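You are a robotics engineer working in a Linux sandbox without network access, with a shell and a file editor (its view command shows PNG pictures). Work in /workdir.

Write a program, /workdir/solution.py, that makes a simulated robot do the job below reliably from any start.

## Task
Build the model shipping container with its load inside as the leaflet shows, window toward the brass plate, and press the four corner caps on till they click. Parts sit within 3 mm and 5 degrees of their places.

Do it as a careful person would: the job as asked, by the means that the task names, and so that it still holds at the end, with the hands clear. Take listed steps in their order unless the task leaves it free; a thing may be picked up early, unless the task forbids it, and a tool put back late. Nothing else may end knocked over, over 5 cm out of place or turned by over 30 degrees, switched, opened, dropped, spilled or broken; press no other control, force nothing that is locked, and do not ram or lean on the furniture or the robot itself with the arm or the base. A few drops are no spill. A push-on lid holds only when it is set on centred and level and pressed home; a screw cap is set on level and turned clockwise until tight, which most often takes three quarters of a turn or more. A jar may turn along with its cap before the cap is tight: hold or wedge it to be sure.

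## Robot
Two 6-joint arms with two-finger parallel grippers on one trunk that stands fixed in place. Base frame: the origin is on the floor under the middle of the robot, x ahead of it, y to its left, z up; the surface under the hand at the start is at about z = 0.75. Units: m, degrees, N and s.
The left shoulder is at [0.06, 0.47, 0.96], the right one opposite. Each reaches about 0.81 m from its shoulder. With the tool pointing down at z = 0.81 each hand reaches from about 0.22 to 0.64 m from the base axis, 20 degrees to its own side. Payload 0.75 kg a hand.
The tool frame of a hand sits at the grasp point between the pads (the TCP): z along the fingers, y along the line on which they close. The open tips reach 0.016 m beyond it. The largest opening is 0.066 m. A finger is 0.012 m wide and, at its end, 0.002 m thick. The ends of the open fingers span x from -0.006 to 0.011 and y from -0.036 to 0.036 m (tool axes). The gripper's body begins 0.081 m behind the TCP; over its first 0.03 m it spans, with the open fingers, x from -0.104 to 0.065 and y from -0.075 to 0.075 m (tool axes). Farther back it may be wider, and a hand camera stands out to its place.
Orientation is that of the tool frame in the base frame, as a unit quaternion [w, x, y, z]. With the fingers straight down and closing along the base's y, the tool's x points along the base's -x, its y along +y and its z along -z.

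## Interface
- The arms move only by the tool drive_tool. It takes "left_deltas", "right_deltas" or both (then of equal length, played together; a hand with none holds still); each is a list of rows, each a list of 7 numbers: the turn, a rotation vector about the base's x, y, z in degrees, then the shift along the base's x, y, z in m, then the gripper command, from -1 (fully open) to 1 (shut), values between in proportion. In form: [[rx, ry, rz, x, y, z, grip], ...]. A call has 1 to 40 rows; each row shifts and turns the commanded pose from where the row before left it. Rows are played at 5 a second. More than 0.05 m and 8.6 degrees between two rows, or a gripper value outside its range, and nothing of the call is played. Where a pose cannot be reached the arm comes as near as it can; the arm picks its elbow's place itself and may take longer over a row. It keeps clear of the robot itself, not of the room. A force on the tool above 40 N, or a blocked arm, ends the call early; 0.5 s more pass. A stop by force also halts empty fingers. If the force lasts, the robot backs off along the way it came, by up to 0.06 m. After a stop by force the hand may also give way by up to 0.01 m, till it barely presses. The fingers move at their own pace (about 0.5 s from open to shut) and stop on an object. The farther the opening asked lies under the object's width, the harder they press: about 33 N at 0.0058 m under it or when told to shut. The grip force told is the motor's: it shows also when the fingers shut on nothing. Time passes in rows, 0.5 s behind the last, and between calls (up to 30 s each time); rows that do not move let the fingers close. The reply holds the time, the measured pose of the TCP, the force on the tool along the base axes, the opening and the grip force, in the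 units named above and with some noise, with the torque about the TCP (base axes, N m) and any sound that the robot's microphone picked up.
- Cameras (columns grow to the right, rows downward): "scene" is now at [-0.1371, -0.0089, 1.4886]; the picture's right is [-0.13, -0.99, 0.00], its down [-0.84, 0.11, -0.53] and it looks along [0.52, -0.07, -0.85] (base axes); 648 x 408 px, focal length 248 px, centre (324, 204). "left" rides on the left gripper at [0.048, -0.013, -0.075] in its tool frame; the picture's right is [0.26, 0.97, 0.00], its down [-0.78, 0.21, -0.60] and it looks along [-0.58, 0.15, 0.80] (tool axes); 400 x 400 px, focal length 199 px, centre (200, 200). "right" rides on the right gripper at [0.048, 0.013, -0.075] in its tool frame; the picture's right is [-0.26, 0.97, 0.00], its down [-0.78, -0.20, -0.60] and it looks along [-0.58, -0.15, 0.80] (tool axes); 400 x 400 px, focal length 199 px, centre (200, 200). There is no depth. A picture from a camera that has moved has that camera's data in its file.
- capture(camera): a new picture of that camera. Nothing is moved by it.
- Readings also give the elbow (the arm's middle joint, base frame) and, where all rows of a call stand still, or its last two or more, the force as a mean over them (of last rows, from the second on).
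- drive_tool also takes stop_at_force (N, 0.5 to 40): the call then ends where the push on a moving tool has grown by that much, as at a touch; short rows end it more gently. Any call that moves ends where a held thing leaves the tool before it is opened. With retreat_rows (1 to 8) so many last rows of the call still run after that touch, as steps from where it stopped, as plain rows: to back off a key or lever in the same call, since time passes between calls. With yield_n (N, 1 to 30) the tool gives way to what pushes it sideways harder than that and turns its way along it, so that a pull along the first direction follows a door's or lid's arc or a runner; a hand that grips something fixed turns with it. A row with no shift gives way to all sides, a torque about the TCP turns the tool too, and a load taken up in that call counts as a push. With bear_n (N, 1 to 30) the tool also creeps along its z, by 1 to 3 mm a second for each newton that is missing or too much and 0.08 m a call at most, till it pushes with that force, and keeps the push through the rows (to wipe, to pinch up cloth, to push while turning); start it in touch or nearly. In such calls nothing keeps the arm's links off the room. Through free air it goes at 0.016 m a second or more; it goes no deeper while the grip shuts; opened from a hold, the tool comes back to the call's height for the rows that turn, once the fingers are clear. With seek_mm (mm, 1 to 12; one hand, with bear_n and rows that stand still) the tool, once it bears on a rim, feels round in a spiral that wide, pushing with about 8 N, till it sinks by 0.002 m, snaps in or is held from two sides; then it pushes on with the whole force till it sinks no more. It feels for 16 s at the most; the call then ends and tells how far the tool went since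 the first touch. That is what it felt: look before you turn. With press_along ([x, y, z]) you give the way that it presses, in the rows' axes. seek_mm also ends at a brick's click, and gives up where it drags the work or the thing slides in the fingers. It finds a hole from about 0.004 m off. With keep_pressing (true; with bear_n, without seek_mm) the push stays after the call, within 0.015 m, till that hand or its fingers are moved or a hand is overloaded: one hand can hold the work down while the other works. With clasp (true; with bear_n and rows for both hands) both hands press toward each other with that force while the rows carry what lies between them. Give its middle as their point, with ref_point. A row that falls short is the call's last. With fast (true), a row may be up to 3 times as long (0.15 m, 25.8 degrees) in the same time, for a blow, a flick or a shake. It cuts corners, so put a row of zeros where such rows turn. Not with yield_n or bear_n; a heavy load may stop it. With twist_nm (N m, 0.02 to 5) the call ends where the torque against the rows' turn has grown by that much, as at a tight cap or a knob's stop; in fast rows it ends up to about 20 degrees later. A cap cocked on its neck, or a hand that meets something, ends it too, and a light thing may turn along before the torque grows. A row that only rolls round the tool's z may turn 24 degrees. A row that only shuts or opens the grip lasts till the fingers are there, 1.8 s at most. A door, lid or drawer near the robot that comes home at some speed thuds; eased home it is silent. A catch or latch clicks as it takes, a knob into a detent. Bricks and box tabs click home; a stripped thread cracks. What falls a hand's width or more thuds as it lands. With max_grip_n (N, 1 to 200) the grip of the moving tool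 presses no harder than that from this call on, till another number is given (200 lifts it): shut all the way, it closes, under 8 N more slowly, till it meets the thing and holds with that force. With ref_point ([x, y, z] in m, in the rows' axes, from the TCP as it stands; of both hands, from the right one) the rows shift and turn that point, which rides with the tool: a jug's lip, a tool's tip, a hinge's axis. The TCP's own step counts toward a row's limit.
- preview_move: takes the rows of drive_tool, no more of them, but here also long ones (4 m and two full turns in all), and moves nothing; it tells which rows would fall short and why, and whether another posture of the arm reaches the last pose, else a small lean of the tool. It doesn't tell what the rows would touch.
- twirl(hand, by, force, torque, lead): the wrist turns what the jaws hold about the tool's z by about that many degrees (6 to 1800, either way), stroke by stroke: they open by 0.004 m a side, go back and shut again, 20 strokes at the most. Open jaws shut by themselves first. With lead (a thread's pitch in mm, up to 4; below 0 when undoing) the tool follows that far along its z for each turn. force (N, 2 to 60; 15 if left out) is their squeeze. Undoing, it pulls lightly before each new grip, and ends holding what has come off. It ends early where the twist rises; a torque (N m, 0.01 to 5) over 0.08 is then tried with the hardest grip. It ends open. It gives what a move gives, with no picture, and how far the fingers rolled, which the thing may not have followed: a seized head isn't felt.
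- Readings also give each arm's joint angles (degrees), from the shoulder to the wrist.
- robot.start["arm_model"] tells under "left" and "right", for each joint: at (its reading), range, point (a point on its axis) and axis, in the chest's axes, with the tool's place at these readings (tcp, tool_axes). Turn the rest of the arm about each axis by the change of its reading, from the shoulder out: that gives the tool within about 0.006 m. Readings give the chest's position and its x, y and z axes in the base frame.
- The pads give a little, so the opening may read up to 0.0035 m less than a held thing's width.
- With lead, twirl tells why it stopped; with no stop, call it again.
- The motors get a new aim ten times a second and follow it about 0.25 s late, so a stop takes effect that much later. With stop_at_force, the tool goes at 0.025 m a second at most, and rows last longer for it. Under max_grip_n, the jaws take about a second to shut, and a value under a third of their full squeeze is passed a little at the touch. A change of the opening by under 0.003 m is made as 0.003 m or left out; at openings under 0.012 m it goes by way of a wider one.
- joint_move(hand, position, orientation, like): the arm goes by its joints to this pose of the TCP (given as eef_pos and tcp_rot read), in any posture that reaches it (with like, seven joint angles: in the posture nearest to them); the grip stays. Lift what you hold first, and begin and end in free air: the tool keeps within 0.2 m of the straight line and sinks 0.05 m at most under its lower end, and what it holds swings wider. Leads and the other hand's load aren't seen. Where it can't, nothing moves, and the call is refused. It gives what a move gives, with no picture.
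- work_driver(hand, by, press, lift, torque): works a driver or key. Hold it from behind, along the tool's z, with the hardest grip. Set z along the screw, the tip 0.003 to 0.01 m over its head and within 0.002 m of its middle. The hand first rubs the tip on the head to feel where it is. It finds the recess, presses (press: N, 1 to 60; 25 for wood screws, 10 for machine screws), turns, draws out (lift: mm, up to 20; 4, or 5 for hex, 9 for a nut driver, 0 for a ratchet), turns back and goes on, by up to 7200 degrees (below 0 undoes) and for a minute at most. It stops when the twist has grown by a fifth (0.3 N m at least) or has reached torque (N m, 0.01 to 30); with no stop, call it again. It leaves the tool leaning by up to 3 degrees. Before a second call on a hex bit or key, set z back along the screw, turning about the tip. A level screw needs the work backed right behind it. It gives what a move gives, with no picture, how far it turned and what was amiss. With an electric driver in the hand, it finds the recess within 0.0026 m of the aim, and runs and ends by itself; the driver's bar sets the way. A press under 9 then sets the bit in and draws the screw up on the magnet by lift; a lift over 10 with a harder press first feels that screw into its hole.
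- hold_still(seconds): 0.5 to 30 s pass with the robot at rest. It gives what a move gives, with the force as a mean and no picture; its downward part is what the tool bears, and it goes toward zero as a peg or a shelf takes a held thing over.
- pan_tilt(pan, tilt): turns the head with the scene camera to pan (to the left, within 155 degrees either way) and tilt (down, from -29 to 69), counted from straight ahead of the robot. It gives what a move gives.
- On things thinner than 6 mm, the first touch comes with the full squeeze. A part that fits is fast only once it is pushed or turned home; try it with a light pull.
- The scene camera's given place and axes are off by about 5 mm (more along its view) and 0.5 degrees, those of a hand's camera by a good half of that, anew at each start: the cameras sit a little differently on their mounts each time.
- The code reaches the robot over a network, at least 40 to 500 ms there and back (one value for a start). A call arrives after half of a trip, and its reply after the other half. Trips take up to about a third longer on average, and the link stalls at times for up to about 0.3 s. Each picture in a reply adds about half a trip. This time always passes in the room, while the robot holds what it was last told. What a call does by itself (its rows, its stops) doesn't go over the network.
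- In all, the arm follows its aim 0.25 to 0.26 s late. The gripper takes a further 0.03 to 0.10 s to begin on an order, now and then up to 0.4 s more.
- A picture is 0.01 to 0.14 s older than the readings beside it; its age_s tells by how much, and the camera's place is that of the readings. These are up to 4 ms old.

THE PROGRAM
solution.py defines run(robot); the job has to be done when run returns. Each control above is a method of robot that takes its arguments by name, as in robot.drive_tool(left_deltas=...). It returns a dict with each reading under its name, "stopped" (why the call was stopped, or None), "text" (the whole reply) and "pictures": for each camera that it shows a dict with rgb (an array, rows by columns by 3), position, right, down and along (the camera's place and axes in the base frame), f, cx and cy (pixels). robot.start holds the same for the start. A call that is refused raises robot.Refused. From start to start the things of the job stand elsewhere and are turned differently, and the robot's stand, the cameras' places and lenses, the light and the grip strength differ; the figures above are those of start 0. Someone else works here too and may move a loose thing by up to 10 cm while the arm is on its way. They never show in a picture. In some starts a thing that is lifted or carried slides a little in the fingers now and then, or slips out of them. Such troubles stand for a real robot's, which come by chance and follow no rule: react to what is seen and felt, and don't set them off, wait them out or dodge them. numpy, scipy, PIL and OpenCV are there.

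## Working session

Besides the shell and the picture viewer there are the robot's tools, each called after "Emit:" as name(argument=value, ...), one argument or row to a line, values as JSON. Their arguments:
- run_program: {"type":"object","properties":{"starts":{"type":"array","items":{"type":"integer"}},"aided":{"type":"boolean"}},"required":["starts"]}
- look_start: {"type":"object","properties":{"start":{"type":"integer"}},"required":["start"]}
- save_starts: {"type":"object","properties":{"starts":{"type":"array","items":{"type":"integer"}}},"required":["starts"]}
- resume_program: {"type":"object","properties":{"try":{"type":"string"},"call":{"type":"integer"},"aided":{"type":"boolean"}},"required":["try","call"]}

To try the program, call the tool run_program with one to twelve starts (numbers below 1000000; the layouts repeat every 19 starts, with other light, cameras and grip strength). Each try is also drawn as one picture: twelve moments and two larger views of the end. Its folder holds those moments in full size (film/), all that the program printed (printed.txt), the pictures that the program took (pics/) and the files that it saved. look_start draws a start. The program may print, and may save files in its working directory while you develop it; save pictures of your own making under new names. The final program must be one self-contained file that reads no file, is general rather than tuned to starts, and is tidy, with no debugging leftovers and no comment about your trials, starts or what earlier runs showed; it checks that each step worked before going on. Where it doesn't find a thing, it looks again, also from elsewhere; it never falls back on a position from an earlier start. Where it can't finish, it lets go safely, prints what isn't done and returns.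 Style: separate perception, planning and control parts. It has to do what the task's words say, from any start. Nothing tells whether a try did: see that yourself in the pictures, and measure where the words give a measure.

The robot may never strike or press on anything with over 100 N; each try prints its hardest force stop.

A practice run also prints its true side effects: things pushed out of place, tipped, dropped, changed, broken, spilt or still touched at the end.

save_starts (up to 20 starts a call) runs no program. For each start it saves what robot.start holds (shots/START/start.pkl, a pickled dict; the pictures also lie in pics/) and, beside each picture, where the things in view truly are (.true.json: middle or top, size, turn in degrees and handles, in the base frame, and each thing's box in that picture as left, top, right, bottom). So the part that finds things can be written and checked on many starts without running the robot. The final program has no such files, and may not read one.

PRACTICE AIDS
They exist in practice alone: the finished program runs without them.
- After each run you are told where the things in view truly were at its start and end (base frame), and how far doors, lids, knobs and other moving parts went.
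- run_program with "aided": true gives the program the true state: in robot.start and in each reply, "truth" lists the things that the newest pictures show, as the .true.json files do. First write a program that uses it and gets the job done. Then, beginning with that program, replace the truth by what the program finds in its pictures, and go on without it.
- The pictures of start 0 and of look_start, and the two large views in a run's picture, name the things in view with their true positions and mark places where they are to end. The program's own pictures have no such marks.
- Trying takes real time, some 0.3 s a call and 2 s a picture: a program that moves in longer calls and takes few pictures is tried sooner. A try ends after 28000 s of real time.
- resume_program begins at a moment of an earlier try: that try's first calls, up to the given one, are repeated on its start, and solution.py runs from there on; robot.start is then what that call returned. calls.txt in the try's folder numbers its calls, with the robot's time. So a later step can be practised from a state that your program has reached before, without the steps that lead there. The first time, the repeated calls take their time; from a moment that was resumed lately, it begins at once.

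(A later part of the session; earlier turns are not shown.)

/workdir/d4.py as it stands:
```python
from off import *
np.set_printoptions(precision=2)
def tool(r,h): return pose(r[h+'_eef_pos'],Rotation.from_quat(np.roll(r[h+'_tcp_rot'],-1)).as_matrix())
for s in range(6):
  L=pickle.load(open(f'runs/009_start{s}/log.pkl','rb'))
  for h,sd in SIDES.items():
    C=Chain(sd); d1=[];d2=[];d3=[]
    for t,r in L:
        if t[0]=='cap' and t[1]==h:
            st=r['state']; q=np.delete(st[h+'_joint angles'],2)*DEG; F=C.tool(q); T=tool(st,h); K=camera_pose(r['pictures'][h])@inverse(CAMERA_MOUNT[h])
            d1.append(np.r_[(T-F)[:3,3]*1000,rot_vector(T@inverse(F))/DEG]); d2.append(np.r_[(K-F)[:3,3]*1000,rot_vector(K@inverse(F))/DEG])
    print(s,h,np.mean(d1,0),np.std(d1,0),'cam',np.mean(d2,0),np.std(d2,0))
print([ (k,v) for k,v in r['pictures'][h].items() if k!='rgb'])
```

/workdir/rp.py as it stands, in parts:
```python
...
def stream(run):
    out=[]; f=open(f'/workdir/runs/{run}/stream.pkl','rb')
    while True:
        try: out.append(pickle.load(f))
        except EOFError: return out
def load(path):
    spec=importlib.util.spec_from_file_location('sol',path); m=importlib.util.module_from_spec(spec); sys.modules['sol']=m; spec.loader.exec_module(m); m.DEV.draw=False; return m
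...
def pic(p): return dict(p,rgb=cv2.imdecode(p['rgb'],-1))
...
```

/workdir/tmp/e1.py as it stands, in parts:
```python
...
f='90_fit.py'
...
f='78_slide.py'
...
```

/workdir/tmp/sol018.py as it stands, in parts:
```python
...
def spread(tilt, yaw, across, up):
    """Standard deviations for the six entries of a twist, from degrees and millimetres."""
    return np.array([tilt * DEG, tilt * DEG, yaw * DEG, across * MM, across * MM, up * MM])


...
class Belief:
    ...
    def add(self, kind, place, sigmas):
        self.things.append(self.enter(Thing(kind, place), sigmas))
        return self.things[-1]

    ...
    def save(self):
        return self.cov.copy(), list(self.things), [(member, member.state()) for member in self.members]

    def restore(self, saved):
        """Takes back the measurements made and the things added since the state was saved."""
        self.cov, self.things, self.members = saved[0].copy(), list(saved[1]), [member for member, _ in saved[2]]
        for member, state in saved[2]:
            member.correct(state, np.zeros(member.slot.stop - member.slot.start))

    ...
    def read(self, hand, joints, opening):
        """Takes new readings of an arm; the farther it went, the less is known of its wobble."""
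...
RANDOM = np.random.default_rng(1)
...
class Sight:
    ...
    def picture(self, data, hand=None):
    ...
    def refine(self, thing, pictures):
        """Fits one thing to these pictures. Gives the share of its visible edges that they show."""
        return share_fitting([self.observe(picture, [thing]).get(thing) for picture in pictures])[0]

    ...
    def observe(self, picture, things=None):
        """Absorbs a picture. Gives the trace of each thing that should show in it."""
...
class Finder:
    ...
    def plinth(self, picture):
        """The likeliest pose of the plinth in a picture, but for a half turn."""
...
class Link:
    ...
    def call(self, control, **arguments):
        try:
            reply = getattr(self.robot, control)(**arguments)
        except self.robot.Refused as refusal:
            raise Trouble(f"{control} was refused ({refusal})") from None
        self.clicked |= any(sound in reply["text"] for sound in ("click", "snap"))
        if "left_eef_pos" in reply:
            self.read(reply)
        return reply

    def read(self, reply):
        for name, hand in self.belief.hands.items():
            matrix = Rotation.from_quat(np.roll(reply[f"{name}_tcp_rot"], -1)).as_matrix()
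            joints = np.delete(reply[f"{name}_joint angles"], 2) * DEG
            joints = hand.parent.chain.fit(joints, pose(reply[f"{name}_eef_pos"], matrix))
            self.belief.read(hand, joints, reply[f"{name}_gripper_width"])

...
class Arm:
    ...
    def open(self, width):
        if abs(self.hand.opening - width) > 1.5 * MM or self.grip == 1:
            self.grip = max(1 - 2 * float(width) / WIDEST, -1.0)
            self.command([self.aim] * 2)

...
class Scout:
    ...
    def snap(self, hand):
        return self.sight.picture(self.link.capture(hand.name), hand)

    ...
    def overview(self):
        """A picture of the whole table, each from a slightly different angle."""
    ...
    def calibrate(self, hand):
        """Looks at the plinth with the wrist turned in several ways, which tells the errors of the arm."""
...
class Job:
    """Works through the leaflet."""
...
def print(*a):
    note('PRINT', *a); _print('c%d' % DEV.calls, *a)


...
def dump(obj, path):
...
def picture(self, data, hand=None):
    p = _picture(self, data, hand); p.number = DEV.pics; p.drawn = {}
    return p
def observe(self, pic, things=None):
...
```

```bash
cd /workdir; cat dev_tail.py rp.py build.sh ed.py fin.py ts.py; ls runs | tail -20
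```

```text
# ---------------------------------------------------------------- development recorder (not in the final program)
import os, pickle, time, sys, traceback, types
cv2.setNumThreads(1)
RESUME = None
STOP_AFTER = None
DEV = types.SimpleNamespace(calls=0, pics=0, clock=0.0, log=None, stream=None, snaps=0, job=None, draw=True)
_G = globals()


def _fmt(v):
    if isinstance(v, np.ndarray):
        return np.array2string(v, precision=3 if np.abs(v).max(initial=0) < 0.8 else 2, suppress_small=True, max_line_width=300).replace('\n', '')
    if isinstance(v, (float, np.floating)):
        return '%.3f' % v
    return str(v)


def note(*items):
    if DEV.log:
        DEV.log.write('c%d p%d t%.0f  ' % (DEV.calls, DEV.pics, DEV.clock) + ' '.join(map(_fmt, items)) + '\n'); DEV.log.flush()


_print = print
def print(*a):
    note('PRINT', *a); _print('c%d' % DEV.calls, *a)


def _named():
    out = {}
    for n, v in _G.items():
        if isinstance(v, (Kind, Shape, Fixture)) or (isinstance(v, type) and v.__module__ == Kind.__module__):
            out[n] = v
        if isinstance(v, Kind):
            for a in ('shape', 'solid', 'rack'):
                if hasattr(v, a): out[n + '.' + a] = getattr(v, a)
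    return out


def dump(obj, path):
    ids = {id(v): n for n, v in _named().items()}
    class P(pickle.Pickler):
        def persistent_id(self, o):
            if isinstance(o, Recorder): return 'ROBOT'
            return ids.get(id(o))
    with open(path, 'wb') as f: P(f).dump(obj)


def undump(path, robot=None):
    names = dict(_named(), ROBOT=robot)
    class U(pickle.Unpickler):
        def persistent_load(self, n): return names[n]
    return U(open(path, 'rb')).load()


class Recorder:
    def __init__(self, robot):
        self.robot, self.Refused, self.start = robot, robot.Refused, robot.start
    def __getattr__(self, control):
        def call(**kw):
            DEV.calls += 1
            try: r = getattr(self.robot, control)(**kw)
            except self.Refused as e:
                note('REFUSED', control, str(e)[:300]); raise
            DEV.clock = r.get('clock', DEV.clock)
            slim = {k: v for k, v in r.items() if k not in ('pictures', 'truth')}
            slim['pictures'] = {n: dict(p, rgb=cv2.imencode('.png', np.asarray(p['rgb'], np.uint8))[1]) for n, p in (r.get('pictures') or {}).items()}
            DEV.pics += len(slim['pictures'])
            if DEV.stream: pickle.dump((DEV.calls, control, kw, slim, r.get('truth')), DEV.stream); DEV.stream.flush()
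            odd = [l for l in r['text'].splitlines() if not l.startswith(('left_', 'right_', 'clock', 'chest', 'head')) and control != 'capture']
            odd = [l for l in odd if 'joints allow' not in l and 'stops so far' not in l]
            odd = [l for l in odd if l not in DEV.__dict__.setdefault('seen', {}) or any(w in l.lower() for w in ('click', 'thud', 'sound', 'stop', 'heard'))]
            for l in odd: DEV.seen[l] = 1
            if odd or r.get('stopped'): note('REPLY', control, r.get('stopped'), ' | '.join(odd)[:400])
            return r
        return call


def overlay(pic, traces, k=2):
    im = cv2.resize((255 * (pic.rgb / 255.) ** .7).astype(np.uint8), None, fx=k, fy=k, interpolation=cv2.INTER_CUBIC)
    for t in traces:
        t.locate()
        ok = np.abs(t.offsets) < .8 if hasattr(t, 'offsets') else np.ones(len(t.points), bool)
        for (x, y), o in zip((t.pixels + .5) * k - .5, ok):
            cv2.circle(im, (int(x * 16 + .5), int(y * 16 + .5)), 14, (255, 0, 255) if o and t.fit > .45 else (255, 0, 0) if t.fit > .45 else (255, 255, 0), -1, cv2.LINE_AA, 4)
    return im


_observe, _picture = Sight.observe, Sight.picture
def picture(self, data, hand=None):
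    p = _picture(self, data, hand); p.number = DEV.pics; p.drawn = {}
    return p
def observe(self, pic, things=None):
    done = _observe(self, pic, things)
    if getattr(pic, 'number', -9) >= DEV.pics - 1:
        note('  saw', pic.hand.name[0] if pic.hand else 's', ' '.join('%s%s:%.2f/%d' % (t.kind.name[:5], '*' if isinstance(t.parent, Hand) else '', tr.fit, len(tr.points)) for t, tr in done.items() if len(done) < 3 or tr.fit < .6 or t.kind is PLINTH or t.parent), len(done))
        pic.drawn.update(done)
        if DEV.draw:
            os.makedirs('ov', exist_ok=True)
            cv2.imwrite('ov/%03d.jpg' % pic.number, overlay(pic, [tr for t, tr in pic.drawn.items() if t in self.belief.things])[..., ::-1], [1, 88])
    return done
Sight.observe, Sight.picture = observe, picture


def snapshot(job):
    os.makedirs('snap', exist_ok=True)
    dump((job, DEV.calls, DEV.pics, RANDOM.bit_generator.state), 'snap/%04d.pkl' % DEV.calls)
    __import__('ctypes').CDLL('libc.so.6').malloc_trim(0)
    note('SNAP', DEV.calls, 'cpu', time.process_time())


_fill, _prepare = Job.fill, Job.prepare
def fill(self, seat):
    snapshot(self); note('=== FILL', seat.kind.name, seat.local[:3, 3], 'plinth', state_of(seat.plinth)[0])
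    if STOP_AFTER is not None and sum(bool(s.part) for st in self.steps for s in st) >= STOP_AFTER: raise Trouble('dev stop')
    _fill(self, seat)
def prepare(self):
    _prepare(self)
    for h in self.belief.hands.values():
        note('calib', h.name, h.parent.errors[:6] / DEG, h.parent.errors[6:] / MM, 'mount', twist_between(CAMERA_MOUNT[h.name], h.camera.local) / spread(1, 1, 1, 1), 'sd', np.sqrt(np.diag(self.belief.cov)[h.camera.slot]) / spread(1, 1, 1, 1))
Job.fill, Job.prepare = fill, prepare


def run(robot):
    DEV.log, DEV.stream = open('log.txt', 'w'), open('stream.pkl', 'wb')
    robot = Recorder(robot)
    pickle.dump((0, 'start', {}, {k: v for k, v in robot.start.items()}, None), DEV.stream)
    try:
        if RESUME:
            job, DEV.calls, DEV.pics, RANDOM.bit_generator.state = undump(RESUME, robot)
        else:
            job = Job(robot)
        DEV.job = job
        try:
            if not RESUME: job.prepare()
            job.build()
        except Trouble as trouble:
            print(f"Giving up: {trouble}.")
        job.finish()
    except Exception:
        print(traceback.format_exc()[-1500:])
    _print('calls', DEV.calls, 'pics', DEV.pics, 'clock', DEV.clock, 'cpu %.0f' % time.process_time())
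"""replay a recorded run through the solution.py that made it (or another file)"""
import os; os.environ['OMP_NUM_THREADS']='1'
import pickle, sys, numpy as np, cv2, importlib.util
np.set_printoptions(suppress=True,linewidth=220,precision=2)
def stream(run):
    out=[]; f=open(f'/workdir/runs/{run}/stream.pkl','rb')
    while True:
        try: out.append(pickle.load(f))
        except EOFError: return out
def load(path):
    spec=importlib.util.spec_from_file_location('sol',path); m=importlib.util.module_from_spec(spec); sys.modules['sol']=m; spec.loader.exec_module(m); m.DEV.draw=False; return m
class Done(BaseException): pass
def pic(p): return dict(p,rgb=cv2.imdecode(p['rgb'],-1))
class Replay:
    class Refused(Exception): pass
    def __init__(self,S,m,until=10**9): self.S={s[0]:s for s in S}; self.m=m; self.start=S[0][3]; self.until=until
    def __getattr__(self,control):
        def call(**kw):
            n=self.m.DEV.calls
            if n>self.until or n not in self.S: raise Done()
            _,c,k,r,t=self.S[n]
            if c!=control: print('diverged at',n,c,control); raise Done()
            return dict(r,pictures={a:pic(p) for a,p in r['pictures'].items()})
        return call
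def play(run,m,snap=None,until=10**9,log=None):
    S=stream(run); robot=m.Recorder(Replay(S,m,until)); m.DEV.log=log; m.snapshot=lambda job:None
    try:
        if snap:
            job,m.DEV.calls,m.DEV.pics,m.RANDOM.bit_generator.state=m.undump(f'/workdir/runs/{run}/snap/{snap:04d}.pkl',robot); m.DEV.job=job
        else:
            job=m.DEV.job=m.Job(robot); job.prepare()
        job.build()
    except Done: pass
    return job
#!/bin/bash
# build.sh        -> lib.py (for offline work);  build.sh dev -> solution.py with recorder;  build.sh final -> clean solution.py
cd /workdir; cat src/[0-9]*.py > lib.py
if [ "$1" = dev ]; then cat lib.py dev_tail.py > solution.py; fi
if [ "$1" = final ]; then cp lib.py solution.py; fi
def sub(path,a,b,n=1):
    path='/workdir/src/'+path if '/' not in path and path[0].isdigit() else path
    s=open(path).read(); assert s.count(a)>=1,(path,a); assert n!=1 or s.count(a)==1,('many',path,a)
    open(path,'w').write(s.replace(a,b))
def between(path,a,b,new):
    path='/workdir/src/'+path; s=open(path).read(); i=s.index(a); j=s.index(b,i) if b else len(s)
    open(path,'w').write(s[:i]+new+s[j:])
"""fin.py batch : last true pose of each part against the plinth (aided runs)"""
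import glob,sys
from rp import *
def rel(x,p):
    a=np.radians(p['yaw']); d=np.array(x['centre'])-p['centre']; c,s=np.cos(a),np.sin(a)
    return np.array([c*d[0]+s*d[1],-s*d[0]+c*d[1],d[2]])*1e3
NOM={'pallet':[(-64,0),(0,0),(64,0)],'bin':[(-64,0)],'marble':[(0,0)],'drum':[(64,0)],'post':[(x,y) for x in(-113,113) for y in(-43,43)],'short':[(-113,0)],'long':[(0,43)],'door':[(113,0)],'window':[(0,-43)],'roof':[(0,0)],'cap':[(x,y) for x in(-113,113) for y in(-43,43)]}
for d in sorted(glob.glob(f'runs/{sys.argv[1]}_*')):
    S=stream(d[5:]); last={}; P=None
    for c,ctl,kw,r,t in S:
        for x in t or []:
            if 'plinth' in x['name']: P=x
        for x in t or []:
            k=[k for k in NOM if k in x['name']]
            if k and P:
                k=k[0]; q=rel(x,P); n=min(NOM[k],key=lambda n:np.hypot(*(q[:2]-n))); e=q[:2]-n
                z0={'pallet':-35,'bin':-16 if q[2]<0 else 13,'marble':-9,'drum':-8,'roof':58,'cap':59}.get(k,4)
                if np.hypot(*e)<8 and abs(q[2]-z0)<6:
                    yaw=(x['yaw']-P['yaw']+45)%90-45 if k not in('cap','drum') else 0; last[k,n,z0]=(np.hypot(*e),q[2]-z0,yaw,min(x['tilt'],180-x['tilt']),c)
    out={}
    for (k,n,z),v in last.items(): out.setdefault(k,[]).append(np.abs(v[:4]))
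    print(d[5:],len(last),' '.join('%s %s'%(k,'/'.join('%.1f'%u for u in np.max(v,0))) for k,v in out.items()))
"""ts.py run name from to: changes of the true pose against the plinth"""
from rp import *
S=stream(sys.argv[1]); name=sys.argv[2]; a,b=int(sys.argv[3]),int(sys.argv[4]); last={}; P=None
for c,ctl,kw,r,t in S:
    for x in t or []:
        if 'plinth' in x['name']: P=x
    for x in t or []:
        if name in x['name'] and a<=c<=b:
            an=np.radians(P['yaw']); d=np.array(x['centre'])-P['centre']; co,s=np.cos(an),np.sin(an); q=np.array([co*d[0]+s*d[1],-s*d[0]+co*d[1],d[2]])*1e3
            if abs(q[0])>140 or abs(q[1])>70 or q[2]>70: continue
            k=tuple(np.round(q[:2]/40).astype(int)); v=np.r_[q,(x['yaw']-P['yaw']+45)%90-45,x['tilt']]
            if k not in last or np.abs(v-last[k]).max()>1.6: last[k]=v; print('c%d'%c,v.round(1))
018_start20
018_start21
018_start22
018_start23
018_start24
018_start25
018_start26
018_start27
018_start28
018_start29
018_start30
018_start32
s14_1
s15_1
s17_0
s18_1
s3_1
s5_1
s7_1
s8_1
```

```bash
cd /workdir; cat tmp/d4.py; cat fnd.py; wc -l sim.py; cat simbatch.sh; head -60 runs/018_start21/log.txt
```

```text
import sys,resource,time; sys.path.insert(0,'/workdir')
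from rp import *
import glob
m=load('/workdir/tmp/sol018.py')
snap=int(sorted(glob.glob('/workdir/runs/018_start32/snap/*'))[-1][-8:-4])
class L:
    def write(s,x):
        if ' saw ' not in x: print('%.0fs %dMB'%(time.process_time(),resource.getrusage(0).ru_maxrss/1e3),x.rstrip()[:200])
    def flush(s): pass
job=play('018_start32',m,snap,log=L())
print(time.process_time(),resource.getrusage(0).ru_maxrss/1e3)
"""fnd.py run... : survey result (first snapshot) against the truth"""
import glob,sys
from rp import *
m=load(os.environ.get('SOL','/workdir/solution.py'))
KEY={'marble block':'marble','short wall':'short','long wall':'long'}
def truth(S,upto=60):
    T=[]
    for c,ctl,kw,r,t in S:
        for x in (r.get('truth') if c==0 else t) or []:
            if c<=upto and not any(x['name']==y['name'] and np.linalg.norm(np.subtract(x['centre'],y['centre']))<.012 for y in T): T.append(x)
    return T
def report(run,job,T):
    out=[]
    for th in job.belief.things:
        c=[x for x in T if KEY.get(th.kind.name,th.kind.name) in x['name']]
        if not c: out.append('%s?%s w%.2f'%(th.kind.name,(th.middle*1e3).round(),th.worth)); continue
        x=min(c,key=lambda x:np.linalg.norm(th.middle-x['centre'])); e=(th.middle-x['centre'])*1e3
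        if th.kind is m.BOARD: e[2]=0
        if np.linalg.norm(e)>5 or th.kind is m.BOARD: out.append('%s%s w%.2f'%(th.kind.name,e.round(),th.worth)+(' yaw%.0f'%((m.yaw_of(th.pose)/m.DEG-x['yaw']+90)%180-90) if th.kind is m.BOARD else ''))
    print(run,len(job.belief.things),'; '.join(out))
if __name__=='__main__':
  for run in sys.argv[1:]:
    run=run.replace('runs/',''); job,c,*_=m.undump(sorted(glob.glob(f'runs/{run}/snap/*'))[0]); report(run+' c%d'%c,job,truth(stream(run),c))
245 sim.py
#!/bin/bash
# simbatch.sh out "slip slide move" seed layouts...
cd /workdir; out=$1; p=$2; seed=$3; shift 3; cp solution.py tmp/sol_$out.py; : > tmp/$out.txt
printf "%s\n" "$@" | SOL=/workdir/tmp/sol_$out.py xargs -P ${PAR:-2} -I{} sh -c "nice python3 sim.py {} $seed $p > tmp/$out.{}.part 2>&1; cat tmp/$out.{}.part >> tmp/$out.txt; rm tmp/$out.{}.part"
c4 p1 t5  plinth [ 0.39  0.5   0.01 21.64] [ 0.39  0.5   0.01 21.21] [ 0.28  0.55 -0.26 83.47] [ 0.39  0.5   0.01 21.26]
c4 p1 t5    saw s plint:0.86/328 1
c6 p2 t11    saw l plint:0.75/969 1
c8 p3 t16    saw l plint:0.43/684 1
c8 p3 t16    saw l plint:0.53/662 1
c8 p3 t16  plinth [ 0.4   0.51  0.06 23.81] [ 0.31  0.52  0.04 30.88] [ 0.39  0.51  0.06 24.37] [ 0.4   0.51  0.06 23.79]
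c8 p3 t16    saw l plint:0.64/708 1
c10 p4 t20    saw l plint:0.32/716 1
c10 p4 t20    saw l plint:0.62/725 1
c10 p4 t20  plinth [ 0.36  0.52  0.   27.  ] [  0.32   0.44  -0.16 173.3 ] [ 0.52  0.51  0.02 23.26] [ 0.19  0.48  0.26 11.61]
c10 p4 t20    saw l plint:0.90/662 1
c12 p5 t26    saw l plint:0.84/989 1
c14 p6 t32    saw l plint:0.70/759 1
c16 p7 t37    saw l  0
c18 p8 t41    saw l plint:1.00/16 1
c20 p9 t45    saw l plint:0.33/170 1
c22 p10 t48    saw l plint:0.34/197 1
c24 p11 t54    saw l  0
c26 p12 t58    saw l  0
c29 p13 t66    saw r plint:0.88/783 1
c31 p14 t71    saw r plint:0.86/976 1
c33 p15 t77    saw r plint:0.89/767 1
c35 p16 t82    saw r plint:0.84/753 1
c37 p17 t86    saw r plint:0.94/769 1
c39 p18 t91    saw r plint:0.52/294 1
c41 p19 t96    saw r plint:0.91/344 1
c43 p20 t99    saw r plint:0.92/302 1
c45 p21 t102    saw r plint:0.81/209 1
c47 p22 t108    saw r plint:0.34/232 1
c49 p23 t113    saw r plint:0.77/133 1
c49 p23 t113  brass -4.955
c49 p23 t113  found board 0.658 0.318 [0.461 0.332 0.756] 0.001
c49 p23 t113    saw r board:0.67/245 1
c49 p23 t113    saw r board:0.56/197 1
c49 p23 t113    saw r board:0.76/243 1
c49 p23 t113    saw r board:0.73/198 1
c49 p23 t113    saw r board:0.43/244 1
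c49 p23 t113    saw r board:0.29/200 1
c49 p23 t113    saw r board:0.27/237 1
c49 p23 t113    saw r board:0.66/253 1
c49 p23 t113    saw r board:0.48/237 1
c49 p23 t113    saw r board:0.18/289 1
c49 p23 t113    saw r board:0.05/259 1
c49 p23 t113    saw r board:0.77/243 1
c49 p23 t113    saw r board:0.73/198 1
c49 p23 t113  found board 0.752 0.737 [ 0.482 -0.258  0.756] 0.018
c49 p23 t113  found long wall 0.759 0.804 [ 0.615 -0.259  0.796] 0.247
c49 p23 t113    saw r windo:0.52/144 1
c49 p23 t113    saw r windo:0.51/149 1
c49 p23 t113    saw r windo:0.44/129 1
c49 p23 t113    saw r windo:0.40/117 1
c49 p23 t113    saw r windo:0.59/143 1
c49 p23 t113  found window 0.681 0.694 [ 0.563 -0.259  0.797] 2.727
c49 p23 t113    saw r bin:0.82/91 1
c49 p23 t113    saw r bin:0.68/50 1
c49 p23 t113    saw r bin:0.80/91 1
c49 p23 t113    saw r bin:0.72/50 1
c49 p23 t113    saw r bin:0.65/70 1
c49 p23 t113    saw r bin:0.70/44 1
c49 p23 t113    saw r bin:0.77/78 1
```

```bash
cd /workdir; cat sh.py; python3 sh.py 018_start21 ov 2 3 4 5 6 13; for r in runs/018_* runs/017_*; do echo $r $(grep -m12 "saw [lr] plint" $r/log.txt | awk '{print $5 substr($6,7,4)}' | head -7) ; grep calib $r/log.txt | cut -c1-170; done
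```

```text
"""sh.py run from to : log lines (no saw) ; sh.py run ov n n n : montage"""
import sys,re
run=sys.argv[1]
if sys.argv[2] in('ov','raw'):
    import cv2,numpy as np,glob
    ns=[int(n) for n in sys.argv[3:]]
    ims=[cv2.resize(cv2.imread(f'runs/{run}/ov/{n:03d}.jpg'),(600,600),interpolation=cv2.INTER_AREA) for n in ns]
    for im,n in zip(ims,ns): cv2.putText(im,str(n),(5,590),0,.8,(255,255,255),2)
    w=3 if len(ims)>4 else 2 if len(ims)==4 else len(ims); ims+=[ims[0]*0]*(-len(ims)%w)
    cv2.imwrite('tmp/a.png',np.vstack([np.hstack(ims[i:i+w]) for i in range(0,len(ims),w)]))
else:
    a,b=int(sys.argv[2]),int(sys.argv[3]); full=len(sys.argv)>4
    for l in open(f'runs/{run}/log.txt'):
        m=re.match(r'c(\d+) ',l)
        if m and a<=int(m[1])<=b and (full or not re.search(r' saw |moved\?|SNAP',l)): print(re.sub(r' +',' ',l.rstrip())[:170])
runs/018_start20 l0.94 l0.94 l0.94 l0.96 l0.92 l0.85 l0.92
c49 p23 t110  calib left [ 0.84  0.01 -0.   -2.6  -0.51 -2.16] [ 0.44 -1.3   0.33] mount [ 0.27  0.    0.02  1.49 -0.54 -2.4 ] sd [0.037 0.205 0.277 0.361 0.299 0.264]
c49 p23 t110  calib right [-0.14 -0.05  0.36  0.18 -0.52  1.11] [1.58 0.35 1.89] mount [0.036 0.04  0.055 0.227 0.535 0.278] sd [0.031 0.206 0.276 0.334 0.23  0.275]
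runs/018_start21 l0.75 l0.43 l0.53 l0.64 l0.32 l0.62 l0.90
c336 p152 t951  calib left [ 0.05  0.88 -2.48  0.48  2.07  2.88] [ 0.78  4.87 -5.07] mount [ 0.13  0.73  0.47 -1.92 -8.34  4.48] sd [0.021 0.204 0.274 0.334 0.112 0.116]
c336 p152 t951  calib right [ 0.39  0.21 -0.46 -1.29 -1.31  1.25] [-0.41 -7.36 -0.99] mount [-0.06  0.16  0.18 -0.63 -0.63  1.25] sd [0.016 0.205 0.274 0.303 0.104 0.12 ]
runs/018_start22 l0.96 l0.96 l0.96 l0.40 l0.41 l0.98 l0.97
c49 p23 t117  calib left [ 0.73  0.19 -0.28 -2.83 -0.09 -0.54] [-0.52 -1.15 -0.46] mount [-0.36 -0.23 -0.17  1.58 -0.99  0.32] sd [0.033 0.208 0.275 0.346 0.249 0.274]
c49 p23 t117  calib right [ 0.02 -0.11  0.24  0.05 -1.13  0.58] [-0.56  1.19  0.67] mount [ 0.25  0.27  0.22 -1.05 -1.46 -4.31] sd [0.033 0.205 0.276 0.356 0.219 0.253]
runs/018_start23 l0.94 l0.95 l0.92 l0.95 l0.94 l0.96 l0.95
c49 p23 t96  calib left [-0.89 -0.04  0.14  2.56  1.51  1.32] [-0.03  0.67  1.11] mount [-0.03 -0.09 -0.14  2.02  2.11 -2.65] sd [0.037 0.207 0.276 0.369 0.219 0.223]
c49 p23 t96  calib right [ 0.38  0.18  0.17 -1.07  0.5   0.31] [-1.45 -0.74  2.44] mount [-0.17 -0.16 -0.07 -1.1   2.03  5.02] sd [0.032 0.207 0.275 0.322 0.292 0.321]
runs/018_start24 l0.85 l0.93 l0.88 l0.96 l0.93 l0.78 l0.84
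c49 p23 t103  calib left [-0.95  0.39 -0.36 -0.44  2.3  -1.37] [-1.14  1.11  1.61] mount [ 0.25  0.15  0.16 -1.44 -2.87  0.16] sd [0.034 0.205 0.277 0.358 0.223 0.218]
c49 p23 t103  calib right [ 0.06  0.01 -0.12  2.93 -1.92  0.78] [ 1.27 -1.26  0.27] mount [-0.04 -0.14 -0.1   1.11 -0.23 -1.37] sd [0.032 0.206 0.276 0.344 0.219 0.238]
runs/018_start25 l0.85 l0.90 l0.88 l0.83 l0.89 l0.82 l0.93
c66 p31 t181  calib left [-0.74 -0.36  0.34  1.96  1.66 -0.67] [ 0.256 -0.168 -0.218] mount [ 0.05  0.03  0.    1.58 -1.1  -8.53] sd [0.038 0.205 0.276 0.387 0.237 0.297]
c66 p31 t181  calib right [ 0.82  0.23  0.13 -2.35  1.2   0.35] [-0.7   0.03  1.62] mount [-0.18 -0.38 -0.24 -2.03  1.6   1.39] sd [0.027 0.206 0.274 0.312 0.187 0.183]
runs/018_start26 l0.89 l0.96 l0.91 l0.87 l0.92 l0.86 l0.94
c49 p23 t109  calib left [-0.66  0.13 -0.5   1.89  1.55 -0.64] [0.98 1.78 0.01] mount [ 0.01  0.02  0.02 -0.87 -2.22 -0.06] sd [0.032 0.206 0.276 0.347 0.195 0.181]
c49 p23 t109  calib right [-0.9   0.02 -0.44  2.98  1.25 -0.64] [ 1.18 -1.72 -0.96] mount [ 0.04 -0.13 -0.14  1.32  2.06  2.64] sd [0.032 0.206 0.276 0.322 0.235 0.241]
runs/018_start27 l0.93 l0.96 l0.94 l0.96 l0.93 l0.90 l0.95
c49 p23 t101  calib left [ 0.48  0.29 -0.08 -1.87  0.06  6.05] [ 0.4  -1.5   1.53] mount [-0.14 -0.05 -0.29  1.62 -0.17  3.76] sd [0.035 0.207 0.276 0.343 0.318 0.363]
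c49 p23 t101  calib right [ 0.43 -0.03  0.11 -1.21 -0.2  -3.53] [0.529 0.407 0.473] mount [-0.09 -0.09 -0.15 -1.89  1.27  2.08] sd [0.031 0.207 0.275 0.327 0.251 0.277]
runs/018_start28 l0.85 l0.87 l0.84 l0.88 l0.91 l0.95 l0.78
c49 p23 t108  calib left [-0.42  0.13  0.02  0.06  1.41  1.06] [ 0.61 -0.22  0.9 ] mount [ 0.13  0.16  0.06  1.04 -1.22 -1.4 ] sd [0.035 0.206 0.277 0.358 0.274 0.299]
c49 p23 t108  calib right [ 0.53 -0.01  0.46 -0.67 -0.97 -3.61] [-0.   -0.45  2.58] mount [ 0.03 -0.12 -0.2   0.73 -0.04 -7.52] sd [0.031 0.205 0.276 0.359 0.193 0.245]
runs/018_start29 l0.95 l0.90 l0.92 l0.92 l0.92 l0.93 l0.89
c130 p59 t353  calib left [ 0.04  0.41 -0.36 -0.04 -0.11 -2.74] [-0.84 -0.72  1.91] mount [-0.17  0.01  0.1  -0.22 -1.36  2.89] sd [0.023 0.206 0.275 0.311 0.13  0.156]
c130 p59 t353  calib right [ 0.65  0.26 -0.07 -2.34 -0.19  1.25] [-1.16  0.25  1.29] mount [-0.08 -0.1  -0.01 -0.96 -1.63  0.41] sd [0.021 0.206 0.275 0.317 0.132 0.15 ]
runs/018_start30 l0.93 l0.83 l0.89 l0.89 l0.88 l0.87 l0.71
c49 p23 t96  calib left [ 0.27 -0.05 -0.19  0.12 -1.26 -0.73] [-1.66 -0.26 -0.67] mount [-0.23  0.01  0.06 -1.11  0.36 -0.8 ] sd [0.034 0.207 0.275 0.362 0.282 0.272]
c49 p23 t96  calib right [-0.18 -0.24  0.46 -0.78 -0.49  3.4 ] [-1.17  0.64  0.05] mount [ 0.14 -0.32 -0.09 -2.8  -2.5   3.89] sd [0.034 0.205 0.276 0.352 0.194 0.191]
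runs/018_start32 l0.96 l0.94 l0.95 l0.92 l0.96 l0.92 l0.96
c49 p23 t97  calib left [ 0.25  0.1  -0.25 -1.24  0.11 -2.29] [-1.18 -1.29  0.3 ] mount [-0.25 -0.01  0.06  2.26  1.41  2.32] sd [0.033 0.207 0.275 0.334 0.235 0.256]
c49 p23 t97  calib right [ 1.21  0.28 -0.44 -3.4  -0.26 -2.78] [-0.25  1.29 -0.16] mount [0.22 0.19 0.02 1.38 0.21 0.86] sd [0.034 0.205 0.277 0.339 0.218 0.245]
runs/017_start1 l0.94 l0.97 l0.95 l0.97 l0.96 l1.00 l0.95
c49 p23 t93  calib left [ 0.83  0.05  0.07 -2.59 -0.63 -2.13] [-0.27 -0.69  0.89] mount [ 0.23 -0.03  0.09 -1.6   3.13  0.  ] sd [0.035 0.206 0.277 0.359 0.26  0.236]
c49 p23 t93  calib right [-0.14 -0.22  0.36  0.13 -0.5   1.58] [0.4  0.22 1.02] mount [-0.41 -0.01  0.04 -3.86  1.56 -0.49] sd [0.037 0.208 0.274 0.342 0.265 0.23 ]
runs/017_start12 l0.92 l0.91 l0.91 l0.93 l0.93 l0.86 l0.84
c49 p23 t112  calib left [-1.06 -0.21  0.13  3.89 -1.13 -0.4 ] [0.39 0.42 0.88] mount [ 0.16 -0.16 -0.1  -0.79 -3.59  4.72] sd [0.034 0.205 0.277 0.355 0.213 0.192]
c49 p23 t112  calib right [ 0.37 -0.01  0.23 -1.84 -0.5   1.08] [ 0.23 -0.79  1.1 ] mount [0.27 0.14 0.12 0.32 1.19 2.97] sd [0.031 0.205 0.277 0.324 0.182 0.186]
runs/017_start14 l0.95 l0.97 l0.95 l0.87 l0.94 l0.98 l0.84
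c49 p23 t121  calib left [ 2.47  0.43 -0.53 -5.76 -1.59 -0.34] [-0.62 -0.9   0.18] mount [-0.   -0.19 -0.19  2.08 -0.36  0.53] sd [0.034 0.206 0.276 0.339 0.24  0.228]
c49 p23 t121  calib right [-1.37  0.03 -0.28  2.2   2.4   3.95] [2.34 0.6  0.39] mount [ 0.17 -0.01  0.17 -0.29 -2.29  1.2 ] sd [0.031 0.204 0.276 0.334 0.271 0.318]
runs/017_start15 l0.91 l0.88 l0.82 l0.70 l0.94 l0.96 l0.88
c49 p23 t111  calib left [ 1.47  0.18  0.03 -4.45 -0.01 -1.38] [-1.09 -2.22  1.63] mount [-0.19  0.01  0.09 -0.68  1.21  2.18] sd [0.036 0.208 0.275 0.358 0.237 0.237]
c49 p23 t111  calib right [ 0.38  0.1   0.07 -1.36  0.91  2.17] [1.25 1.5  1.15] mount [-0.21  0.04  0.02  4.81  2.88  0.27] sd [0.037 0.207 0.275 0.334 0.248 0.206]
runs/017_start16 l0.89 l0.96 l0.89 l0.78 l0.93 l0.81 l0.91
c49 p23 t105  calib left [-1.55  0.02 -0.24  4.37  1.77 -2.8 ] [-0.6   1.38  0.85] mount [-0.46 -0.33 -0.15 -0.25 -2.21  2.01] sd [0.034 0.208 0.274 0.35  0.197 0.21 ]
c49 p23 t105  calib right [ 0.43 -0.02 -0.17 -0.88  0.3   0.14] [-1.74 -1.88 -0.5 ] mount [-0.11 -0.03  0.01 -0.8  -0.66  8.43] sd [0.034 0.207 0.275 0.348 0.204 0.195]
runs/017_start17 l0.90 l0.85 l0.86 l0.95 l0.90 l0.86 l0.89
c49 p23 t108  calib left [ 0.76  0.04 -0.22 -1.35  1.33 -5.07] [-0.09 -1.63 -0.46] mount [ 0.21 -0.23  0.01 -1.85 -0.62  3.31] sd [0.033 0.205 0.277 0.345 0.195 0.229]
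c49 p23 t108  calib right [ 0.15  0.23 -0.33 -1.99  3.24 -0.06] [ 0.13  1.35 -0.94] mount [ 0.09  0.04  0.04 -0.15  2.13  7.3 ] sd [0.041 0.206 0.276 0.321 0.284 0.262]
runs/017_start18 l0.95 l0.18 l0.37 l0.90 l0.98 l0.93 l0.90
c58 p26 t124  calib left [-0.36 -0.05 -0.32  1.47 -0.36  0.31] [ 0.27  0.64 -0.93] mount [ 0.35 -0.14 -0.13  1.31  0.72 -3.59] sd [0.034 0.205 0.277 0.35  0.235 0.245]
c58 p26 t124  calib right [-1.09 -0.54 -0.57  3.65  0.39  0.73] [-0.35 -2.34 -1.85] mount [ 0.17  0.27  0.45 -1.81 -1.1  -2.3 ] sd [0.036 0.205 0.276 0.365 0.225 0.245]
runs/017_start3 l0.95 l0.90 l0.86 l0.96 l0.93 l0.96 l0.84
c81 p37 t224  calib left [ 0.61  0.21 -0.31 -2.83 -0.05 -0.92] [ 0.19 -1.68  0.19] mount [-0.03  0.01  0.01  1.04  1.23 -6.99] sd [0.024 0.205 0.275 0.336 0.173 0.228]
c81 p37 t224  calib right [ 0.09 -0.13  0.25  0.05 -1.06  0.69] [1.13 0.97 0.19] mount [-0.08  0.05  0.03  0.99  1.9   3.4 ] sd [0.027 0.206 0.275 0.304 0.179 0.183]
runs/017_start5 l0.87 l0.94 l0.89 l0.96 l0.95 l0.84 l0.89
c49 p23 t120  calib left [-0.9   0.23 -0.14 -0.48  2.21 -1.25] [0.13 0.27 1.02] mount [ 0.27 -0.27 -0.21  2.62 -1.01 -3.29] sd [0.04  0.205 0.276 0.356 0.275 0.294]
c49 p23 t120  calib right [-0.09 -0.05 -0.14  3.01 -1.94  0.88] [ 0.27 -1.25 -0.33] mount [ 0.21 -0.22 -0.08 -2.9  -0.95  0.01] sd [0.032 0.205 0.276 0.338 0.218 0.183]
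runs/017_start6 l0.98 l0.96 l0.95 l0.94 l0.97 l0.89 l0.99
c67 p31 t173  calib left [-0.9  -0.21  0.26  2.    1.77 -1.03] [0.234 0.099 0.629] mount [ 0.12 -0.07 -0.05 -1.29 -2.12 -1.11] sd [0.03  0.205 0.276 0.343 0.234 0.248]
c67 p31 t173  calib right [ 1.03  0.35  0.08 -2.34  1.16  0.5 ] [1.64 0.11 2.54] mount [ 0.08 -0.29 -0.19  0.56 -1.32 -1.36] sd [0.026 0.205 0.275 0.332 0.153 0.201]
runs/017_start7 l0.85 l0.95 l0.89 l0.93 l0.88 l0.88 l0.95
c49 p23 t106  calib left [-0.54 -0.13 -0.27  1.79  1.58 -0.31] [ 0.7   2.39 -1.04] mount [-0.07  0.1   0.08 -1.7  -0.96 -0.27] sd [0.033 0.206 0.275 0.342 0.264 0.294]
c49 p23 t106  calib right [-0.87  0.01 -0.45  3.    1.23 -0.66] [-0.18 -2.06 -1.17] mount [-0.13  0.07  0.04 -1.14 -1.14  2.69] sd [0.034 0.207 0.276 0.347 0.26  0.244]
runs/017_start8 l0.98 l0.98 l0.96 l0.97 l0.94 l0.95 l0.96
c49 p23 t110  calib left [ 0.56  0.25  0.03 -1.87  0.08  5.78] [ 0.12 -1.07  1.5 ] mount [ 0.03  0.18 -0.04 -0.16 -1.7   1.59] sd [0.032 0.206 0.276 0.339 0.226 0.238]
c49 p23 t110  calib right [ 0.34 -0.01  0.12 -1.19 -0.19 -3.42] [-0.63  1.98  0.73] mount [ 0.05  0.11 -0.03  0.48  0.9  -2.74] sd [0.033 0.206 0.276 0.354 0.202 0.196]
```

View /workdir/tmp/a.png

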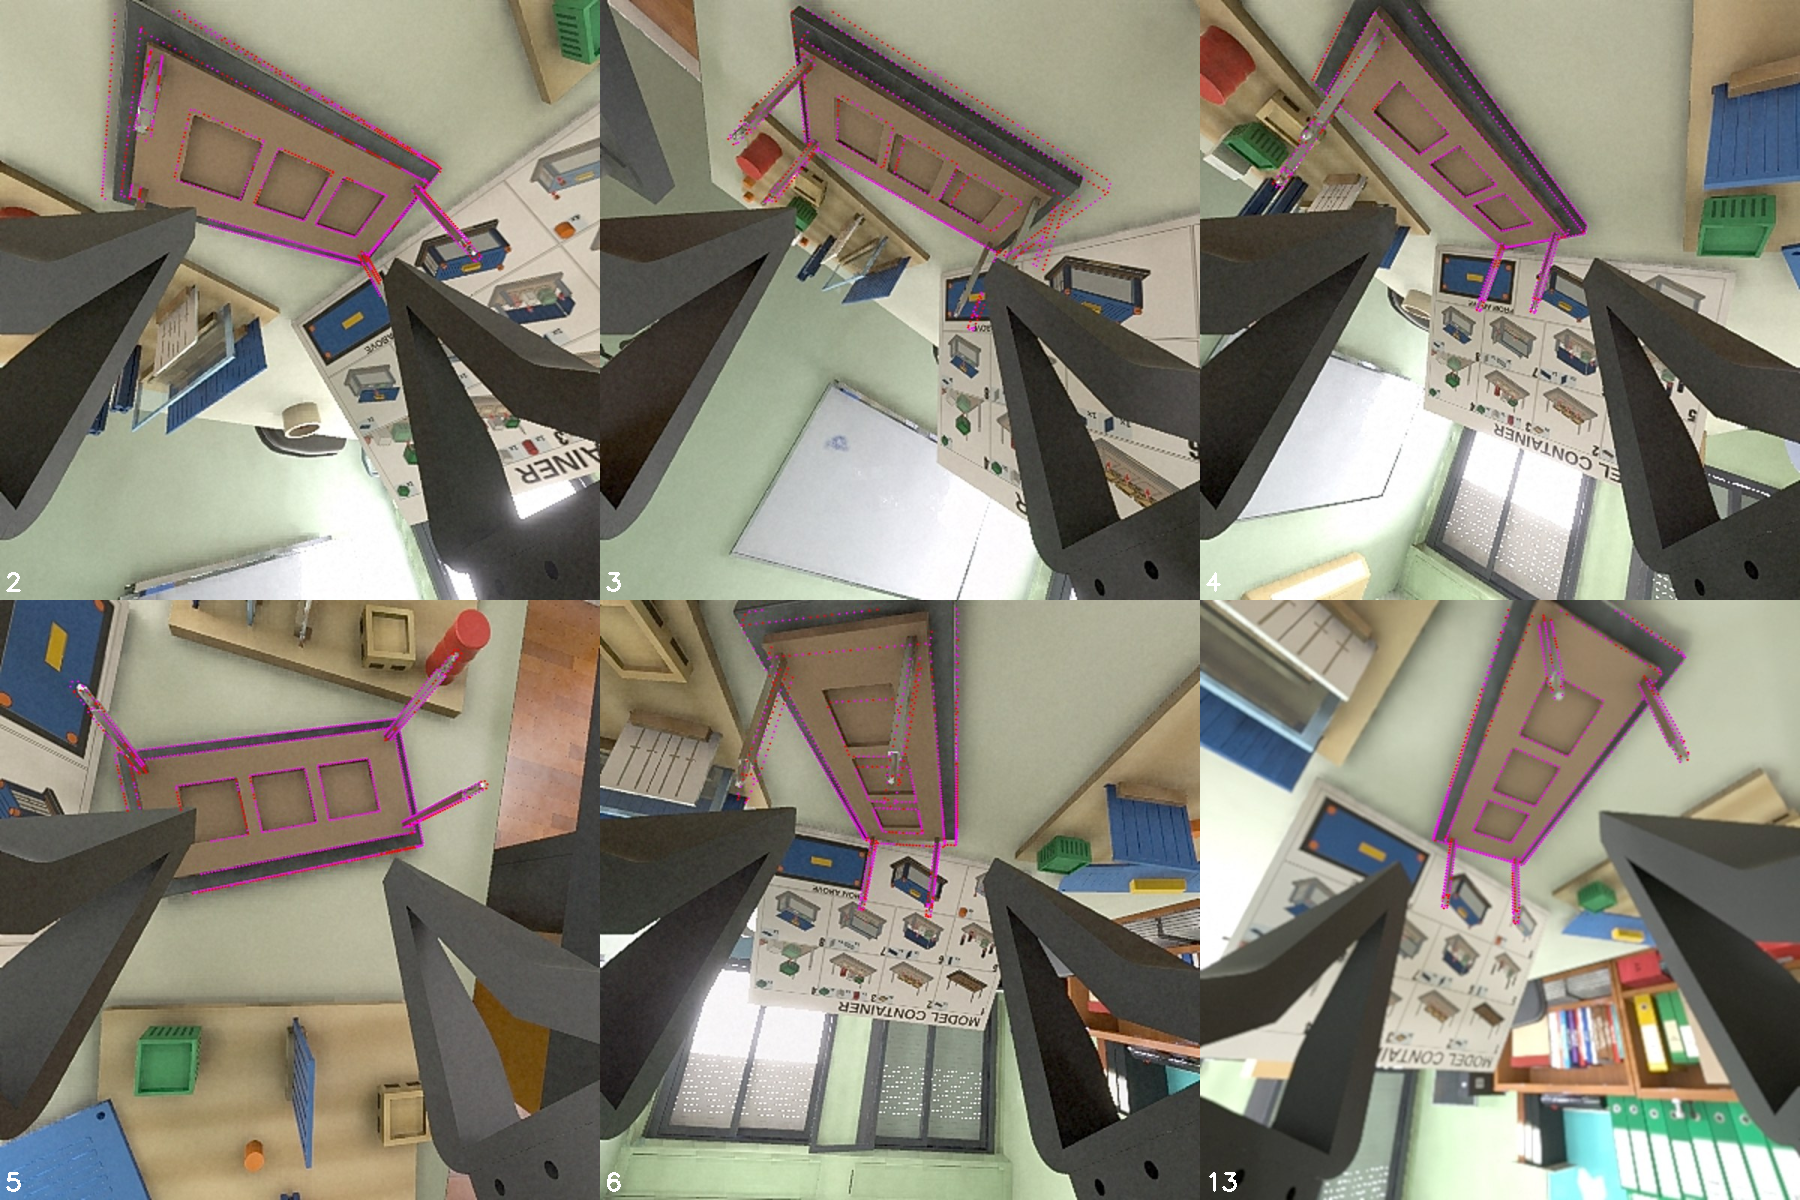

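```bash
cd /workdir; cat > cal.py <<'EOF'
"""cal.py sol seeds runs... : calibration on recorded pictures"""
import sys,glob,time
from rp import *
m=load(sys.argv[1]); seeds=int(sys.argv[2])
def recorded(run):
    p=f'tmp/cal_{run}.pkl'
    if os.path.exists(p): return pickle.load(open(p,'rb'))
    S=stream(run); out={'start':S[0][3],'left':[],'right':[],'scene':[]}; last=None
    for c,ctl,kw,r,t in S[1:60]:
        if ctl=='capture': out[kw['camera']].append((last,r))
        elif 'left_eef_pos' in r: last=r
    pickle.dump(out,open(p,'wb')); return out
class Bot:
    class Refused(Exception): pass
    def __init__(s,R): s.start=R['start']; s.R=R; s.n={k:0 for k in('left','right','scene')}
    def capture(s,camera):
        last,r=s.R[camera][s.n[camera]%(5 if camera!='scene' else 1)]; s.n[camera]+=1; s.link.read(last)
        return dict(r,pictures={a:pic(p) for a,p in r['pictures'].items()})
for run in sys.argv[3:]:
    run=run.replace('runs/',''); R=recorded(run); res=[]; t0=time.process_time()
    for seed in range(seeds):
        m.RANDOM.bit_generator.state=np.random.default_rng(seed+100).bit_generator.state
        bot=Bot(R); job=m.Job(bot); bot.link=job.link; sc=job.scout
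        sc.view=lambda hand,*a,**k: sc.snap(hand); sc.overview=lambda: sc.sight.picture(job.link.capture('scene'))
        p=sc.overview(); sc.plinth=job.belief.add(m.PLINTH,sc.finder.plinth(p),m.spread(0.03,1.5,8,0.3)); sc.sight.observe(p)
        row=[]
        for h in job.belief.hands.values():
            try: P=sc.calibrate(h)
            except m.Trouble: row.append((0,np.zeros(6),99)); continue
            sv=job.belief.save(); f=[]
            for q in P: f.append(sc.sight.refine(sc.plinth,[q])); job.belief.restore(sv)
            row.append((min(f),h.parent.errors[:6]/m.DEG,bot.n[h.name]))
        res.append(row)
    o=run
    for k in 0,1:
        E=np.array([r[k][1] for r in res]); d=np.abs(E-np.median(E,0)).max(1)
        o+=' | '+' '.join('%.2f%s%s'%(r[k][0],'!%.1f'%x if x>.35 else '','(%d)'%r[k][2] if r[k][2]!=5 else '') for r,x in zip(res,d))
    print(o,'%.0fs'%((time.process_time()-t0)/seeds),flush=True)
EOF
(python3 cal.py tmp/sol018.py 4 runs/018_* > tmp/c1.txt 2>&1 &  python3 cal.py tmp/sol018.py 4 runs/017_* > tmp/c2.txt 2>&1; wait); cat tmp/c1.txt tmp/c2.txt
```

```text
018_start20 | 0.92 0.92 0.92 0.92 | 0.85 0.85 0.85 0.85 1s
018_start21 | 0.95 0.95 0.95 0.95 | 0.85 0.86 0.86 0.86 2s
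018_start22 | 0.20 0.20 0.20 0.20 | 0.92 0.92 0.92 0.92 2s
018_start23 | 0.92 0.91 0.92 0.92 | 0.93 0.93 0.93 0.93 1s
018_start24 | 0.85 0.85 0.85 0.85 | 0.94 0.94 0.94 0.94 2s
018_start25 | 0.83 0.83 0.83 0.82 | 0.88 0.90 0.90 0.79 2s
018_start26 | 0.88 0.88 0.88 0.88 | 0.89 0.89 0.89 0.89 1s
018_start27 | 0.92 0.93 0.92 0.93 | 0.87 0.87 0.88 0.88 2s
018_start28 | 0.83 0.83 0.83 0.83 | 0.92 0.92 0.92 0.92 2s
018_start29 | 0.89 0.90 0.89 0.90 | 0.92 0.92 0.92 0.92 2s
018_start30 | 0.82 0.82 0.82 0.82 | 0.91 0.91 0.91 0.91 1s
018_start32 | 0.92 0.92 0.92 0.92 | 0.90 0.90 0.89 0.90 1s
017_start1 | 0.93 0.93 0.93 0.94 | 0.82 0.82 0.82 0.82 2s
017_start12 | 0.89 0.90 0.90 0.90 | 0.94 0.93 0.93 0.93 2s
017_start14 | 0.87 0.87 0.87 0.87 | 0.93 0.93 0.93 0.93 1s
017_start15 | 0.82 0.81 0.81 0.82 | 0.87 0.87 0.87 0.87 1s
017_start16 | 0.87 0.87 0.88 0.88 | 0.89 0.89 0.89 0.89 2s
017_start17 | 0.84 0.84 0.84 0.84 | 0.26!0.9 0.87 0.87 0.87 2s
017_start18 | 0.09!0.5 0.14 0.17 0.14!0.8(6) | 0.67 0.63 0.60!0.4 0.67!4.1 3s
017_start3 | 0.85 0.86 0.86 0.86 | 0.87 0.86 0.87 0.87 2s
017_start5 | 0.87 0.87 0.87 0.87 | 0.90 0.90 0.90 0.90 2s
017_start6 | 0.94 0.94 0.94 0.94 | 0.86 0.86 0.86 0.86 2s
017_start7 | 0.85 0.85 0.85 0.85 | 0.91 0.91 0.91 0.91 2s
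017_start8 | 0.93 0.93 0.93 0.93 | 0.90 0.90 0.90 0.90 2s
```

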